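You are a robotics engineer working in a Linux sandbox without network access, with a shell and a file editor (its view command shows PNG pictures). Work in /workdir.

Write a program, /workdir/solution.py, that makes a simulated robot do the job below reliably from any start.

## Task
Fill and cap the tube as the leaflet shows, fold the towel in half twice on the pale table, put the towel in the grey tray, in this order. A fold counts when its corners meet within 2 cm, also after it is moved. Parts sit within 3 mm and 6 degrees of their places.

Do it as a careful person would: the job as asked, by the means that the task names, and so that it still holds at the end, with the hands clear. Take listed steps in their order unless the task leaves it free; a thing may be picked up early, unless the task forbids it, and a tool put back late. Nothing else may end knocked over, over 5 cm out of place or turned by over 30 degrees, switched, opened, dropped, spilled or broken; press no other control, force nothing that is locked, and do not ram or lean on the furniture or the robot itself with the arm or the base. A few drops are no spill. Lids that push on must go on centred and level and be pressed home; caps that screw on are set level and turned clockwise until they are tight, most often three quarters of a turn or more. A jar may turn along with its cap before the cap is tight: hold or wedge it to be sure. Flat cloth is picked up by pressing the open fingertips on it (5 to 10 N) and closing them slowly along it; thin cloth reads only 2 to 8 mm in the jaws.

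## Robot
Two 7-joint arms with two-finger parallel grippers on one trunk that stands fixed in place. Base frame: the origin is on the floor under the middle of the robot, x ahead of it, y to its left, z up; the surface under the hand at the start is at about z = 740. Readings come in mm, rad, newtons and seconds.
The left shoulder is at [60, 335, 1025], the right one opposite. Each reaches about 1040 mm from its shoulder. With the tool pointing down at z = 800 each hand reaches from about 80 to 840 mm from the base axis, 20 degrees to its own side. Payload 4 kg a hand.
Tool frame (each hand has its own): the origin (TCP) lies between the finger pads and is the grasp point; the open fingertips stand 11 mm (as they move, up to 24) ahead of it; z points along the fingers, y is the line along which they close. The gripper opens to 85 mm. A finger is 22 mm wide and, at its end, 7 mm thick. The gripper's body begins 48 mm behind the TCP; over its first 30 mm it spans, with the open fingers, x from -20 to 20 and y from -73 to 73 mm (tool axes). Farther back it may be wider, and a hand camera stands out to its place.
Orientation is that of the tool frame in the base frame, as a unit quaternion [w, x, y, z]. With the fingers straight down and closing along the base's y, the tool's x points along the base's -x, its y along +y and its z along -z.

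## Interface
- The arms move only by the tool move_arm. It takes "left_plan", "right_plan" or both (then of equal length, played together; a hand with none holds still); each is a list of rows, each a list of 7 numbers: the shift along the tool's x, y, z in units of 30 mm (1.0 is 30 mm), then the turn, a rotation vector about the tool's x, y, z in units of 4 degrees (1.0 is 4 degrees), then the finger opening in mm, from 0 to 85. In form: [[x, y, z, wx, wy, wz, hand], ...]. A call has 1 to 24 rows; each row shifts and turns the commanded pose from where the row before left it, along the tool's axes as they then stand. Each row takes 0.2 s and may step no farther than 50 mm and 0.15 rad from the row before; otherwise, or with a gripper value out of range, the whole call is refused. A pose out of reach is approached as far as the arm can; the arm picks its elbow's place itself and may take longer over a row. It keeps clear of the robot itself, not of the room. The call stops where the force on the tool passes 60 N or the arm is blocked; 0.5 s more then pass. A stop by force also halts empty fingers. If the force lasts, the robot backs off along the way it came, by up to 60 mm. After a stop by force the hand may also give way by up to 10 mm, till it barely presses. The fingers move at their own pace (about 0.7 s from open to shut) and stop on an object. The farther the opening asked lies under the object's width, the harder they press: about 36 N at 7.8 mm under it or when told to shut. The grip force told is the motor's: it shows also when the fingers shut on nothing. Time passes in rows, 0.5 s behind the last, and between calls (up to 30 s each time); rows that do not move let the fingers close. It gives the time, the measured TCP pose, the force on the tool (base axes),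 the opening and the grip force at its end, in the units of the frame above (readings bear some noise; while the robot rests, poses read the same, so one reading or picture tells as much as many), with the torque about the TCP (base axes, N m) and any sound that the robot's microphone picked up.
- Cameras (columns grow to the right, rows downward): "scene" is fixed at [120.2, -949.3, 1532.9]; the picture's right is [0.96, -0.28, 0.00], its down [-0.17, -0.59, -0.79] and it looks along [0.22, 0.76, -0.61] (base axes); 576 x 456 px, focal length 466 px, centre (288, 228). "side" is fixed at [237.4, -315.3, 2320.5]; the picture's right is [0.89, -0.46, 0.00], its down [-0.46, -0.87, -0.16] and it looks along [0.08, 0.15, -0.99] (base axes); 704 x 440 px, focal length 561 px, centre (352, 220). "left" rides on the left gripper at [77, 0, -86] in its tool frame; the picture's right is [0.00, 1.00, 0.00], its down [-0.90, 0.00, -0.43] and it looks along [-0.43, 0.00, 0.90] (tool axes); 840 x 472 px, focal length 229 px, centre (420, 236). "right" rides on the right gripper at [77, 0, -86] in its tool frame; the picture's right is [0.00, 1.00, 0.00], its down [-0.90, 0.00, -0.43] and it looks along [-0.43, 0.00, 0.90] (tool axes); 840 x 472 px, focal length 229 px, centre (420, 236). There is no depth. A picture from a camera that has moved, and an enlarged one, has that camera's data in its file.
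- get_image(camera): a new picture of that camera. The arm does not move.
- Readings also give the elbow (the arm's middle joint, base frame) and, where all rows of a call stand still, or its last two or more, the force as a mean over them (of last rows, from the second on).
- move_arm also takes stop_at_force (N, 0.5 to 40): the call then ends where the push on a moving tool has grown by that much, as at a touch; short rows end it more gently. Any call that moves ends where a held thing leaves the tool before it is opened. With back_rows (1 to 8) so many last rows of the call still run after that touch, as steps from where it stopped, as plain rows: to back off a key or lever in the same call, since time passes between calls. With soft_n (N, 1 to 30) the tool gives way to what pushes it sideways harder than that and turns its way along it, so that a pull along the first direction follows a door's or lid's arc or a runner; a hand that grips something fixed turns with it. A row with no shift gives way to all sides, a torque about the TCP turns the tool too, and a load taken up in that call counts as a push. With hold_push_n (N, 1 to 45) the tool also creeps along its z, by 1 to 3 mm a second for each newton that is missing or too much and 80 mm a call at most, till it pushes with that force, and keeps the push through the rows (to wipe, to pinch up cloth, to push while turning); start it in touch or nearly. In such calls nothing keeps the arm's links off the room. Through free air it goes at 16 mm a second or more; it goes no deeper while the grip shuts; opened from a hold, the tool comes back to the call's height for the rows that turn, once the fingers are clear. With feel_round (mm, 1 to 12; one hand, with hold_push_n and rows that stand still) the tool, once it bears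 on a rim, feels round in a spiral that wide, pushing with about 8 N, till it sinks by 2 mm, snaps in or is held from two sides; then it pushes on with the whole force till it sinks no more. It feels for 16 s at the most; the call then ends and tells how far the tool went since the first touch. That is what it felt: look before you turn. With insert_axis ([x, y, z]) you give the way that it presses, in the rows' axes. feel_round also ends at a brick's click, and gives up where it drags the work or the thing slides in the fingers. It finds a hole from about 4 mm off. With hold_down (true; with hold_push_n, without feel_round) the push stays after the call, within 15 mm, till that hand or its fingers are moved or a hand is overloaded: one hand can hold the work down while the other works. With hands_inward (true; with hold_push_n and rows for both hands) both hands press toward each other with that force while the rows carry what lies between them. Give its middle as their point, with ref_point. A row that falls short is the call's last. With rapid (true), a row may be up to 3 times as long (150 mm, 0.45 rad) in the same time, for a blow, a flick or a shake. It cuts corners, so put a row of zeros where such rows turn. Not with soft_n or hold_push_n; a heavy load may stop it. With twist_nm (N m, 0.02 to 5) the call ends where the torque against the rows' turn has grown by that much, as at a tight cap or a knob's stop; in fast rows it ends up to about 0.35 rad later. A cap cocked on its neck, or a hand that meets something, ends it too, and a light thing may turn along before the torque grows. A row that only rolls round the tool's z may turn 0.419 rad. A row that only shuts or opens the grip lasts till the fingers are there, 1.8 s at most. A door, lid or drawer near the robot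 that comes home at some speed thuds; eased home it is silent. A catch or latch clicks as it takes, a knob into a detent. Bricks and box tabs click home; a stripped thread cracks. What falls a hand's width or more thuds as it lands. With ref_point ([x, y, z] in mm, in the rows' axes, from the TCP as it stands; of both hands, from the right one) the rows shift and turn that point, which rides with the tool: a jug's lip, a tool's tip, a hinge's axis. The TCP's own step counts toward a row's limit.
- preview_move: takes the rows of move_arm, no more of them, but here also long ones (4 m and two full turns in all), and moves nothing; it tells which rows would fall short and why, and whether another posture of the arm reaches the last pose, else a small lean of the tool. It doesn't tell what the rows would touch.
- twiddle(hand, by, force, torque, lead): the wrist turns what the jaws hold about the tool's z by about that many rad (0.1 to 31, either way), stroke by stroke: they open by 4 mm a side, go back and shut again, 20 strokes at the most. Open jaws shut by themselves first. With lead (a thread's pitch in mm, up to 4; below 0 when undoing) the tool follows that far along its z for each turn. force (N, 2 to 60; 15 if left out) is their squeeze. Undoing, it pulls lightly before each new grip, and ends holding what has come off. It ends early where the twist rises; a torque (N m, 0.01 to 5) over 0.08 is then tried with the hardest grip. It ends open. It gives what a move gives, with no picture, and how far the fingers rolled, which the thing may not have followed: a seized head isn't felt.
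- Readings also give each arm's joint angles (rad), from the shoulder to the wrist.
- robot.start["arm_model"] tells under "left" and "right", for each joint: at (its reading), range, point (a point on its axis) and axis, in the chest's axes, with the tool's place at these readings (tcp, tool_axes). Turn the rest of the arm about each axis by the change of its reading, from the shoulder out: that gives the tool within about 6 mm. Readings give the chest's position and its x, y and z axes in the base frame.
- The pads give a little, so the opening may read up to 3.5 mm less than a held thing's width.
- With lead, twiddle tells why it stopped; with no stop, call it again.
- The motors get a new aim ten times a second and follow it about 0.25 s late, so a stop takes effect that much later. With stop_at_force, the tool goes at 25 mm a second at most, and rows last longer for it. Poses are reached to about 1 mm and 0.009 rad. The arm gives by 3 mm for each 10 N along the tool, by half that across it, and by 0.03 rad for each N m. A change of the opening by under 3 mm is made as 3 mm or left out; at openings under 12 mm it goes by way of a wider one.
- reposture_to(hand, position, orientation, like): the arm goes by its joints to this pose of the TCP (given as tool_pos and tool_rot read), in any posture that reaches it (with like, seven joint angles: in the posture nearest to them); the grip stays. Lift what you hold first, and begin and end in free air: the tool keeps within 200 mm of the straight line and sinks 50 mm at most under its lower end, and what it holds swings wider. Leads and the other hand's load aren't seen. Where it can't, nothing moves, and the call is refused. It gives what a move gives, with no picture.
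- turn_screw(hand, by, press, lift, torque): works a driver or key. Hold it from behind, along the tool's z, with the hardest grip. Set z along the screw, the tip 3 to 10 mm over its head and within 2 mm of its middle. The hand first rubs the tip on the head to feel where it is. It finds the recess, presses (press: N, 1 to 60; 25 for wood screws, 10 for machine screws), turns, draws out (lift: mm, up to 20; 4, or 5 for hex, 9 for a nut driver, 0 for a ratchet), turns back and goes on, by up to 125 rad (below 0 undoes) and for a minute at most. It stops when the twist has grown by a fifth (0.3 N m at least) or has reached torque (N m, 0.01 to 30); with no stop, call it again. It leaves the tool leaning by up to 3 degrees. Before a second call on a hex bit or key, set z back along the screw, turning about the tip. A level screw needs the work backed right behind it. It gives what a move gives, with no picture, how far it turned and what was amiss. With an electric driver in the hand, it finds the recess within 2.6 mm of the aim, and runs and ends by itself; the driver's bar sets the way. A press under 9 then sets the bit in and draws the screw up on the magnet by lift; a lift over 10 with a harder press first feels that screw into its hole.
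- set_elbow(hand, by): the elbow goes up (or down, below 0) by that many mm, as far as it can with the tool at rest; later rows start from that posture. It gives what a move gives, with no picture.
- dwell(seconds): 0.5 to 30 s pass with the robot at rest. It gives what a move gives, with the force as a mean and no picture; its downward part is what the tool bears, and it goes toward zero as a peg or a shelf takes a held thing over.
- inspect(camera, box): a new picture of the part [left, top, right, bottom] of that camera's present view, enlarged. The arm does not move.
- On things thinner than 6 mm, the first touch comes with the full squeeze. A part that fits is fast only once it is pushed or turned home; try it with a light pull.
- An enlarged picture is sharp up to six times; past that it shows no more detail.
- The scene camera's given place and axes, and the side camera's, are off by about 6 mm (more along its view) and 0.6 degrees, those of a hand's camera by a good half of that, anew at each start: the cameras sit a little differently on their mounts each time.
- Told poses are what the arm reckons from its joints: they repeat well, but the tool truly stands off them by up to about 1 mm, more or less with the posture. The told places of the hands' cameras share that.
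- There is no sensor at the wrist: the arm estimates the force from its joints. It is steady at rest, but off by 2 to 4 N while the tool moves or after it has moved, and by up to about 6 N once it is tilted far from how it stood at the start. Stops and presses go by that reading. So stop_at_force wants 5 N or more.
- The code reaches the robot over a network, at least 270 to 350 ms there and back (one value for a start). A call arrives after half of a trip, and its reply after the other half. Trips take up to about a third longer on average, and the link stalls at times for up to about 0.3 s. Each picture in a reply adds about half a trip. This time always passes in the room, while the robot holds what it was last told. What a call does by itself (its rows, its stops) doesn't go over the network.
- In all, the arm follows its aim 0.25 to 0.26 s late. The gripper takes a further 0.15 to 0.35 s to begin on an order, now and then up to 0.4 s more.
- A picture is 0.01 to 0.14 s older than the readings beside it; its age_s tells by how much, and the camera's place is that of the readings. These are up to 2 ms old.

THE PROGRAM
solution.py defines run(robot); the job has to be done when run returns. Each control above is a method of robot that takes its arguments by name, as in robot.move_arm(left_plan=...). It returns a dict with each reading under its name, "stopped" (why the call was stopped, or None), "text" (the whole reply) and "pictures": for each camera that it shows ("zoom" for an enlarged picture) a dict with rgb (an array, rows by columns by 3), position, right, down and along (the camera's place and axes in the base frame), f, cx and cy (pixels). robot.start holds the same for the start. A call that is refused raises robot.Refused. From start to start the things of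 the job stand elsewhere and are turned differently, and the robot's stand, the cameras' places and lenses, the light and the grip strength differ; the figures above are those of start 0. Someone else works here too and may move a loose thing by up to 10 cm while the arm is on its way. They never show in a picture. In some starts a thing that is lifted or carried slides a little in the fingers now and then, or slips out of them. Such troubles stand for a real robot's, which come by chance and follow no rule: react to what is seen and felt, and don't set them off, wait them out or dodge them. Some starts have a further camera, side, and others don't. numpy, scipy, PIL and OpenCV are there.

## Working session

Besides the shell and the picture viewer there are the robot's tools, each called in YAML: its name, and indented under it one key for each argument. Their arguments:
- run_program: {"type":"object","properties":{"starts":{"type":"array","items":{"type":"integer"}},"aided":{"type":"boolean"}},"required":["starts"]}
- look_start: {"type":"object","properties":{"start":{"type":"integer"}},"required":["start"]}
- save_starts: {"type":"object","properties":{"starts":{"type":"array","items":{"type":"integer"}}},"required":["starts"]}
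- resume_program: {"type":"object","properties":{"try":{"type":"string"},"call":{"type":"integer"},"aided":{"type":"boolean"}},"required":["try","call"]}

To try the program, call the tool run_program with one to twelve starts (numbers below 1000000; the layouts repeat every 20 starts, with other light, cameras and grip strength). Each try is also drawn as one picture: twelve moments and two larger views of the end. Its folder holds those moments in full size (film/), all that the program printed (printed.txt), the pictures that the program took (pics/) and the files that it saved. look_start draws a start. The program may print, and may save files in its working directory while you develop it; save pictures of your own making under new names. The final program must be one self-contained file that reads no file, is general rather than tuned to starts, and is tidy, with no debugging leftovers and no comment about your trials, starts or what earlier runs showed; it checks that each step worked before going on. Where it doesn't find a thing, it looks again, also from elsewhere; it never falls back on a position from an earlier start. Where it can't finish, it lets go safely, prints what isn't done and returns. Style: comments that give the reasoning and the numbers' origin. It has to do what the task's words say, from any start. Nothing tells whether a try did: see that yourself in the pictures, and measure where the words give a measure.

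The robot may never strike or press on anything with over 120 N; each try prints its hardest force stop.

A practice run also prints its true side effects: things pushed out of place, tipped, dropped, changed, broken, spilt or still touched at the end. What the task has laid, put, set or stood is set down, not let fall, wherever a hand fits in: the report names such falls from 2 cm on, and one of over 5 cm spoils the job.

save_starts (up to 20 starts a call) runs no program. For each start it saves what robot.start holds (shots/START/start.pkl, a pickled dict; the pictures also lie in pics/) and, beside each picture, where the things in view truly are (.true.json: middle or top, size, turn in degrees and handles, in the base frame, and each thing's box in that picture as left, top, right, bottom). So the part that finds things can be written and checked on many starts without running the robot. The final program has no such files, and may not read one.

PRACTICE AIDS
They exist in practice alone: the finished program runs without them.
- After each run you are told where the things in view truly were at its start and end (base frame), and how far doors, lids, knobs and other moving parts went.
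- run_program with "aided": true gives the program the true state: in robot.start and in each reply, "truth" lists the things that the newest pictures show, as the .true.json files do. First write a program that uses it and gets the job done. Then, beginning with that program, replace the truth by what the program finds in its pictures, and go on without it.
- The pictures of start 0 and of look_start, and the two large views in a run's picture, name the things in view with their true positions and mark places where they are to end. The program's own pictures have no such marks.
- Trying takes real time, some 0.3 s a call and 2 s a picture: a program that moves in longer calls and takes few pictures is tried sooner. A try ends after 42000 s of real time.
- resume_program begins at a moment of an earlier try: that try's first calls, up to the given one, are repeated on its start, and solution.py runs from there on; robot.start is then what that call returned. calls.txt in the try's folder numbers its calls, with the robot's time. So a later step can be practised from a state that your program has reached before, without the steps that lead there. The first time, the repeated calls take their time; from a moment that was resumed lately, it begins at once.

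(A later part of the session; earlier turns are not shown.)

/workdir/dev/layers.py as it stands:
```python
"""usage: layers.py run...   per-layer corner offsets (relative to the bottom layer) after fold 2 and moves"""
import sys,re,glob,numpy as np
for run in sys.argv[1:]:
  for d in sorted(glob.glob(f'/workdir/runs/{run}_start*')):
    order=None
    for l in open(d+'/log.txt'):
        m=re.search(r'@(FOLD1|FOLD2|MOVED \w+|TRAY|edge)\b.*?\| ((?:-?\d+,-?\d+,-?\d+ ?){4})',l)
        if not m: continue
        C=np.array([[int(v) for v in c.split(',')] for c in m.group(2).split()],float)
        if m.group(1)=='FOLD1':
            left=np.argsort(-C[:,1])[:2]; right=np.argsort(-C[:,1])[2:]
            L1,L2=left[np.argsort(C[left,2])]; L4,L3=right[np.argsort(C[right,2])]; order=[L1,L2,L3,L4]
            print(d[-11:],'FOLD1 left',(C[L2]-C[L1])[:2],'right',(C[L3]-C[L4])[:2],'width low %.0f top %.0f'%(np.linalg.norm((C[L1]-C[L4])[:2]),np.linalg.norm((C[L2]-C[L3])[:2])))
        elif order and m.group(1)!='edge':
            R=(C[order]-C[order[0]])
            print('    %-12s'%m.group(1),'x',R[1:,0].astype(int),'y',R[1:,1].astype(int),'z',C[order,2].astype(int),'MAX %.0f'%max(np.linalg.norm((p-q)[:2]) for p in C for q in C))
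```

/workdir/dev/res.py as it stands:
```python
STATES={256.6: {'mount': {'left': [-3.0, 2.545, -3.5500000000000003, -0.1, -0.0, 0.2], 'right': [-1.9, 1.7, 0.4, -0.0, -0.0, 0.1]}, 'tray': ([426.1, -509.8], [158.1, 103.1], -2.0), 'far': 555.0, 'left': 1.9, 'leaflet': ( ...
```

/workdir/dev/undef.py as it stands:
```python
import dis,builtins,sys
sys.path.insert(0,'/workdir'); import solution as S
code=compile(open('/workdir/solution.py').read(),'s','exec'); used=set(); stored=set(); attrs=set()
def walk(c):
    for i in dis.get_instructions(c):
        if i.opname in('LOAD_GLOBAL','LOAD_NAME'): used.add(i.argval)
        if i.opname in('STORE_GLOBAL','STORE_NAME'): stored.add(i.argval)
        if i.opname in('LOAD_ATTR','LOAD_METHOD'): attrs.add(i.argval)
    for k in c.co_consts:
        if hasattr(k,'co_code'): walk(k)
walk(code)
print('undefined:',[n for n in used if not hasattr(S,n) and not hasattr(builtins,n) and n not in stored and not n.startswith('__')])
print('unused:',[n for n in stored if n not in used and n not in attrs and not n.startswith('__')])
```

```bash
cd /workdir; grep -H NARROW runs/042_*/log.txt | sed 's/runs.042_start//; s/.log.txt.*NARROW//' | tr '\n' ';'; echo; python dev/layers.py 042; python dev/tailstats.py 042
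```

```text
61 10;63 14;65 10;67 6;70 6;71 0;72 10;73 14;75 14;77 10;78 0;80 14;
042_start61 FOLD1 left [-2. -4.] right [-1. 14.] width low 279 top 261
    FOLD2        x [0 1 1] y [-2 13 -3] z [ 0  6  9 22] MAX 16
    TRAY         x [ 1  8 23] y [-2 15  3] z [ 4 10 11 22] MAX 23
    MOVED tamp   x [ 1  8 22] y [-2 13  2] z [ 4 10  7 22] MAX 22
042_start63 FOLD1 left [ 2. -6.] right [ 6. 28.] width low 273 top 239
042_start63 FOLD1 left [ 3. -7.] right [ 9. 17.] width low 274 top 250
042_start65 FOLD1 left [ 6. -1.] right [3. 8.] width low 274 top 265
    FOLD2        x [3 8 2] y [-1 15 -4] z [ 0  6 13 26] MAX 20
    TRAY         x [ 4  7 -2] y [ 1 14 -9] z [ 4 10 17 23] MAX 25
    MOVED tamp   x [ 5  8 -3] y [ -2  12 -11] z [ 4 10 11 23] MAX 25
042_start67 FOLD1 left [ -4. -13.] right [12. 19.] width low 279 top 247
042_start71 FOLD1 left [ 6. 10.] right [-4. 22.] width low 273 top 262
    FOLD2        x [ 6 -7 -2] y [12  5  6] z [ 0  8 12 22] MAX 15
    TRAY         x [  2 -14 -15] y [23 14 12] z [ 4  7 10 16] MAX 23
042_start72 FOLD1 left [ 4. -1.] right [ 1. 12.] width low 275 top 262
    FOLD2        x [2 5 5] y [-1 14 -7] z [ 0  6  7 18] MAX 21
    TRAY         x [ 8  9 31] y [ 3 15 -2] z [ 4 10 12 23] MAX 31
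    MOVED tamp   x [ 9  9 30] y [ 0 13 -3] z [ 4 10 10 23] MAX 30
042_start72 FOLD1 left [ 1. -7.] right [ 6. 15.] width low 278 top 256
042_start73 FOLD1 left [ 4. -5.] right [ 1. 10.] width low 276 top 261
    FOLD2        x [ 2  1 -1] y [ -4   8 -11] z [ 0  6 10 27] MAX 19
    TRAY         x [ 0 10 -2] y [ -1   9 -12] z [ 4 10 15 25] MAX 24
    MOVED tamp   x [ 1 12 -1] y [ -3   5 -13] z [ 4 12 13 26] MAX 22
042_start75 FOLD1 left [ 1. -6.] right [ 0. 11.] width low 277 top 260
    FOLD2        x [0 0 0] y [-5 11 -7] z [ 1  6  9 22] MAX 18
    TRAY         x [-1  1 11] y [-5  9 -4] z [ 4 10 13 22] MAX 16
    MOVED tamp   x [ 0  5 12] y [-5  0 -8] z [ 5 11 15 40] MAX 14
042_start77 FOLD1 left [  6. -10.] right [ 1. 15.] width low 279 top 254
    FOLD2        x [5 6 6] y [-7  9 -5] z [ 0  7 12 25] MAX 16
    TRAY         x [ 5  6 -2] y [ -3   8 -13] z [ 4 12 18 24] MAX 22
    MOVED tamp   x [ 4  6 -3] y [ -4   8 -12] z [ 4 12 13 24] MAX 22
042_start78 FOLD1 left [1. 5.] right [-2. 15.] width low 278 top 268
    FOLD2        x [0 1 3] y [ 7 12  2] z [ 0  6 13 25] MAX 12
    TRAY         x [1 5 6] y [ 9 12  0] z [ 4  9 16 25] MAX 13
    MOVED tamp   x [1 6 6] y [ 8 11  1] z [ 4  8 14 26] MAX 13
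042_start80 FOLD1 left [ 5. -6.] right [8. 9.] width low 277 top 262
    FOLD2        x [ 3 10  2] y [-6 13 -2] z [ 0  6  6 21] MAX 20
    TRAY         x [5 6 9] y [-4 14  2] z [ 4 10 10 24] MAX 18
    MOVED tamp   x [4 7 8] y [-3 13  2] z [ 4 10  6 24] MAX 16
042_start61 
    t82 #42 P[c3 16 w4.1] |e269 (-250 z264 f274/45 f274/43 N215/9) L4.1 T382.8 sheet+ 
    t168 #77 HEM 4.3 4.3 FOLDING FOLD1 TRAY t330 AMISS:forced | 266,-455,10 273 
    t362 #164 DBL P[c2 22 w2.7] |e251 (-113 z240 N261/47 N261/34 f177/12) L4.1 T450.1 |e240 (-71 z241 f218/7) L4.3 T448.9 |e279 (-153 z238 f290/33) 
    t519 #224 P[c0 42 w5.7] |e145 
    t579 #246 DBL P[c2 41 w3.5]
042_start63 
    t45 #23 P[c3 8 w3.2] |e255 (-250 z286) |e264 (-208 z288) |e290 (-290 z285 D294/34 D294/54) 
    t144 #59 P[c1 25 w4.4] |e254 (-70 z268 f262/19) L5.6 |e232 (-28 z270 N236/9) L4.4 T390.1 sheet+ 
    t261 #108 HEM 4.4 3.2 FOLDING FOLD1 AMISS:the towel does not lie f 
    t333 #144 DBL P[c3 33 w0.0] P[c3 31 w4.8] |e269 (-118 z227 N243/11 f258/9) L4.4 T389.2 sheet+ 
    t426 #184 HEM 4.4 3.2 FOLDING FOLD1 AMISS:the towel does not lie f 
    t503 #221 DBL P[c1 38 w0.0] P[c1 29 w9.2] P[c2 25 w7.6] P[c2 31 w6.8] |e55 
    t588 #264 DBL
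042_start65 
    t46 #24 P[c3 19 w3.5] |e258 (-250 z281 D254/5) L4.5 T450.5 |e222 (-208 z281 N216/12 f232/19) L4.5 T414.7 sheet+ 
    t186 #77 HEM 4.8 4.8 FOLDING FOLD1 TRAY t350 AMISS:forced | 325,-388,11 322 
    t381 #165 DBL P[c3 37 w4.5] |e240 (-108 z241) |e221 (-66 z241) |e272 (-148 z234 f282/43 f282/56) 
    t464 #196 P[c1 55 w8.0] |e217 (-70 z222 N221/16) L3.2 T405.9 sheet- sheet- |e261 (-28 z189 N192/25) L2.9 T348.0
042_start67 
    t49 #25 P[c3 17 w4.4] |e269 (-250 z265 f283/52 f283/41 N154/39) |e296 (-208 z268 f311/42 f311/41 N133/42) |e258 (-290 z265 f252/14 N225/1) L4.8 T384.0 sheet+ 
    t169 #71 HEM 3.6 2.7 P[c1 9 w3.1] FOLDING FOLD1 AMISS:the towel does not lie f 
    t271 #119 DBL P[c0 44 w8.8] P[c0 43 w5.2] |e159 
    t332 #148 DBL P[c2 28 w4.4] |e196 (-287 z210 f203/45 f203/59) |e204 (-246 z211 f218/16) L10.7 |e250 (-198 z211) |e283 (-108 z215 D286/30) 
    t465 #199 P[c0 25 w4.8] |e220 (-70 z279 N202/5 f222/36) L4.8 T395.2 sheet+ 
    t551 #232 HEM 4.4 4.8 FOLDING
042_start70 
    t54 #27 P[c3 19 w3.8] |e277 (-250 z267 f280/53 f280/28) |e266 (-208 z269 f271/25) |e287 (-290 z269 N127/43 f290/23) 
    t140 #59 P[c1 46 w8.0] |e196 (-70 z213 N196/13 f211/30) L3.8 T367.6 sheet- sheet- |e191 (-28 z190 f196/50 f196/37) |e218 (-110 z197 f255/36 f255/56) 
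    t270 #112 HEM 4.5 4.5 FOLDING AMISS:the lower hem did not la 
    t355 #144 P[c0 21 w5.1] |e206 (-250 z249 f243/50 f243/23) L6.1 T449.4 |e266 (-208 z248) |e211 (-290 z250 f143/0) L4.5 T359.5 sheet- sheet- |e256 (-160 z248 D256/41) 
    t556 #216 P[c2 22 w4.5] |e216 (-70 z281 N208/6)
042_start71 
    t55 #28 P[c3 24 w4.3] |e268 (-250 z265 D261/2) L3.9 T450.6 |e270 (-208 z265 f161/2) |e289 (-290 z265 D296/16) 
    t181 #75 P[c1 18 w4.3] |e249 (-70 z276 N241/11 f252/31) L3.9 T388.0 sheet- sheet- |e275 (-28 z277 f195/6) L5.1 T337.8 sheet- sheet- |e292 (-110 z281 N203/6 f305/38 f305/55) L3.9 T404.9 sheet+ 
    t406 #162 HEM 3.1 3.1 FOLDING FOLD1 TRAY t564 AMISS:the towel does not lie f 
    t584 #245 DBL
042_start72 
    t52 #27 P[c3 15 w3.1] |e246 (-250 z282 f252/58 f252/44 N220/2) L4.4 T372.2 sheet+ 
    t140 #62 HEM 4.4 4.4 FOLDING FOLD1 TRAY t299 AMISS:forced | 284,-471,10 284 
    t331 #150 DBL P[c2 21 w0.0] P[c2 11 w4.8] |e239 (-118 z250 N243/35 f189/10) L4.1 T449.8 |e257 (-76 z252) |e261 (-158 z249 N221/1 f270/27) L4.4 T400.3 sheet+ 
    t496 #214 HEM 4.4 4.4 FOLDING FOLD1
042_start73 
    t51 #25 P[c3 22 w3.6] |e278 (-250 z266 D282/22) |e259 (-208 z267 f170/5 f263/54 f263/50) L6.5 |e283 (-290 z266 f265/6 D289/22) |e260 (-160 z268 f221/12 f267/12) L4.7 T401.1 sheet+ 
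    t234 #93 HEM 2.9 4.3 L4.3 FOLDING FOLD1 TRAY t412 AMISS:forced | 325,-403,13 314 
    t444 #188 DBL P[c3 31 w8.6] |e228 (-113 z237 f222/13 f199/0) L4.7 T447.0 |e279 (-71 z230 f286/19 f286/56) |e205 (-153 z223 f216/10) L9.7 |e296 (-23 z227 D302/51 D302/39)
042_start75 
    t49 #25 P[c3 11 w4.0] |e254 (-250 z284 N204/12) L4.3 T388.8 sheet+ 
    t132 #59 HEM 4.3 4.3 FOLDING FOLD1 TRAY t295 AMISS:forced | 312,-427,11 317 
    t327 #146 DBL P[c2 28 w4.3] |e182 (-110 z240 D190/33 f195/18) L8.9 |e212 (-67 z240 D217/45 D217/56 f140/11) L7.9 |e237 (-150 z238 N159/28 f253/47 f253/44) 
    t456 #200 P[c0 74 w7.9] |e187 (-70 z219 D135/13) |e181 (-28 z217 D193/21) L4.3 T422.9 sheet- sheet- |e186 (-110 z212 f171/19 N227/52 N227/32) L4.3
042_start77 
    t64 #28 P[c3 21 w4.4] |e236 (-250 z270 f246/16) L4.4 T448.0 |e229 (-208 z273 N199/1) L4.8 T352.3 sheet- sheet- |e237 (-290 z273 N210/20 D236/12 f244/17) L2.2 T394.8 sheet+ 
    t277 #108 HEM 3.0 4.1 L3.0 L3.0 L3.3 FOLDING FOLD1 TRAY t506 AMISS:forced | 343,-338,13 341 
    t538 #224 DBL P[c3 37 w5.9] |e298 (-107 z224 D306/11) |e317 (-65 z219 D322/18)
042_start78 
    t46 #24 P[c3 24 w4.4] |e226 (-250 z267 f223/13) L10.4 |e235 (-208 z269 f251/24) L4.4 T449.1 |e228 (-290 z270 N199/8) L4.4 T383.7 sheet+ 
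    t227 #94 HEM 4.0 4.8 FOLDING FOLD1 TRAY t378 AMISS:forced | 290,-436,14 285 
    t409 #180 DBL P[c3 30 w8.4] P[c3 30 w10.8] P[c0 22 w10.8] P[c0 28 w3.6] |e293 (-117 z233 f308/26 N274/1) AMISS:stopped in row 8 (right  
    t500 #226 P[c1 40 w12.4] |e205 (-70 z225 f217/28 N206/7) L3.6 T435.7 |e286 (-28 z182 f254/1)
042_start80 
    t46 #24 P[c3 14 w2.8] |e221 (-250 z283 f210/8) L5.2 |e228 (-208 z285 N207/0) L4.4 T374.2 sheet+ 
    t188 #78 HEM 4.4 4.0 FOLDING FOLD1 TRAY t338 AMISS:forced | 320,-448,10 323 
    t369 #164 DBL P[c2 35 w4.4] |e190 (-113 z213 N196/53 N196/35 f150/3) L4.4 T407.5 sheet- sheet- |e222 (-71 z218 f230/50 f230/55 f168/1) L5.2 T431.1 sheet- sheet- |e270 (-153 z220 f273/17) 
    t561 #239 P[c0 59 w5.6]
```

```bash
cd /workdir; ls; ls runs | tail -15; wc -l src/*.py; cat dev/build.sh
```

```text
__pycache__
dev
pics
runs
shots
solution.py
src
start0
view
041_start77
041_start78
041_start80
042_start61
042_start63
042_start65
042_start67
042_start70
042_start71
042_start72
042_start73
042_start75
042_start77
042_start78
042_start80
   105 src/a_geom.py
   165 src/b_view.py
   225 src/c_parts.py
   136 src/d_arms.py
   492 src/e_tube.py
   143 src/f_cloth.py
   573 src/g_towel.py
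    70 src/zdev.py
  1909 total
#!/bin/bash
cd /workdir; cat src/[a-g]_*.py src/zdev.py dev/res.py dev/$1.py > solution.py; python -m pyflakes solution.py 2>/dev/null | grep -v "imported but\|redefinition"; python -c "import solution"
python /workdir/dev/undef.py
```

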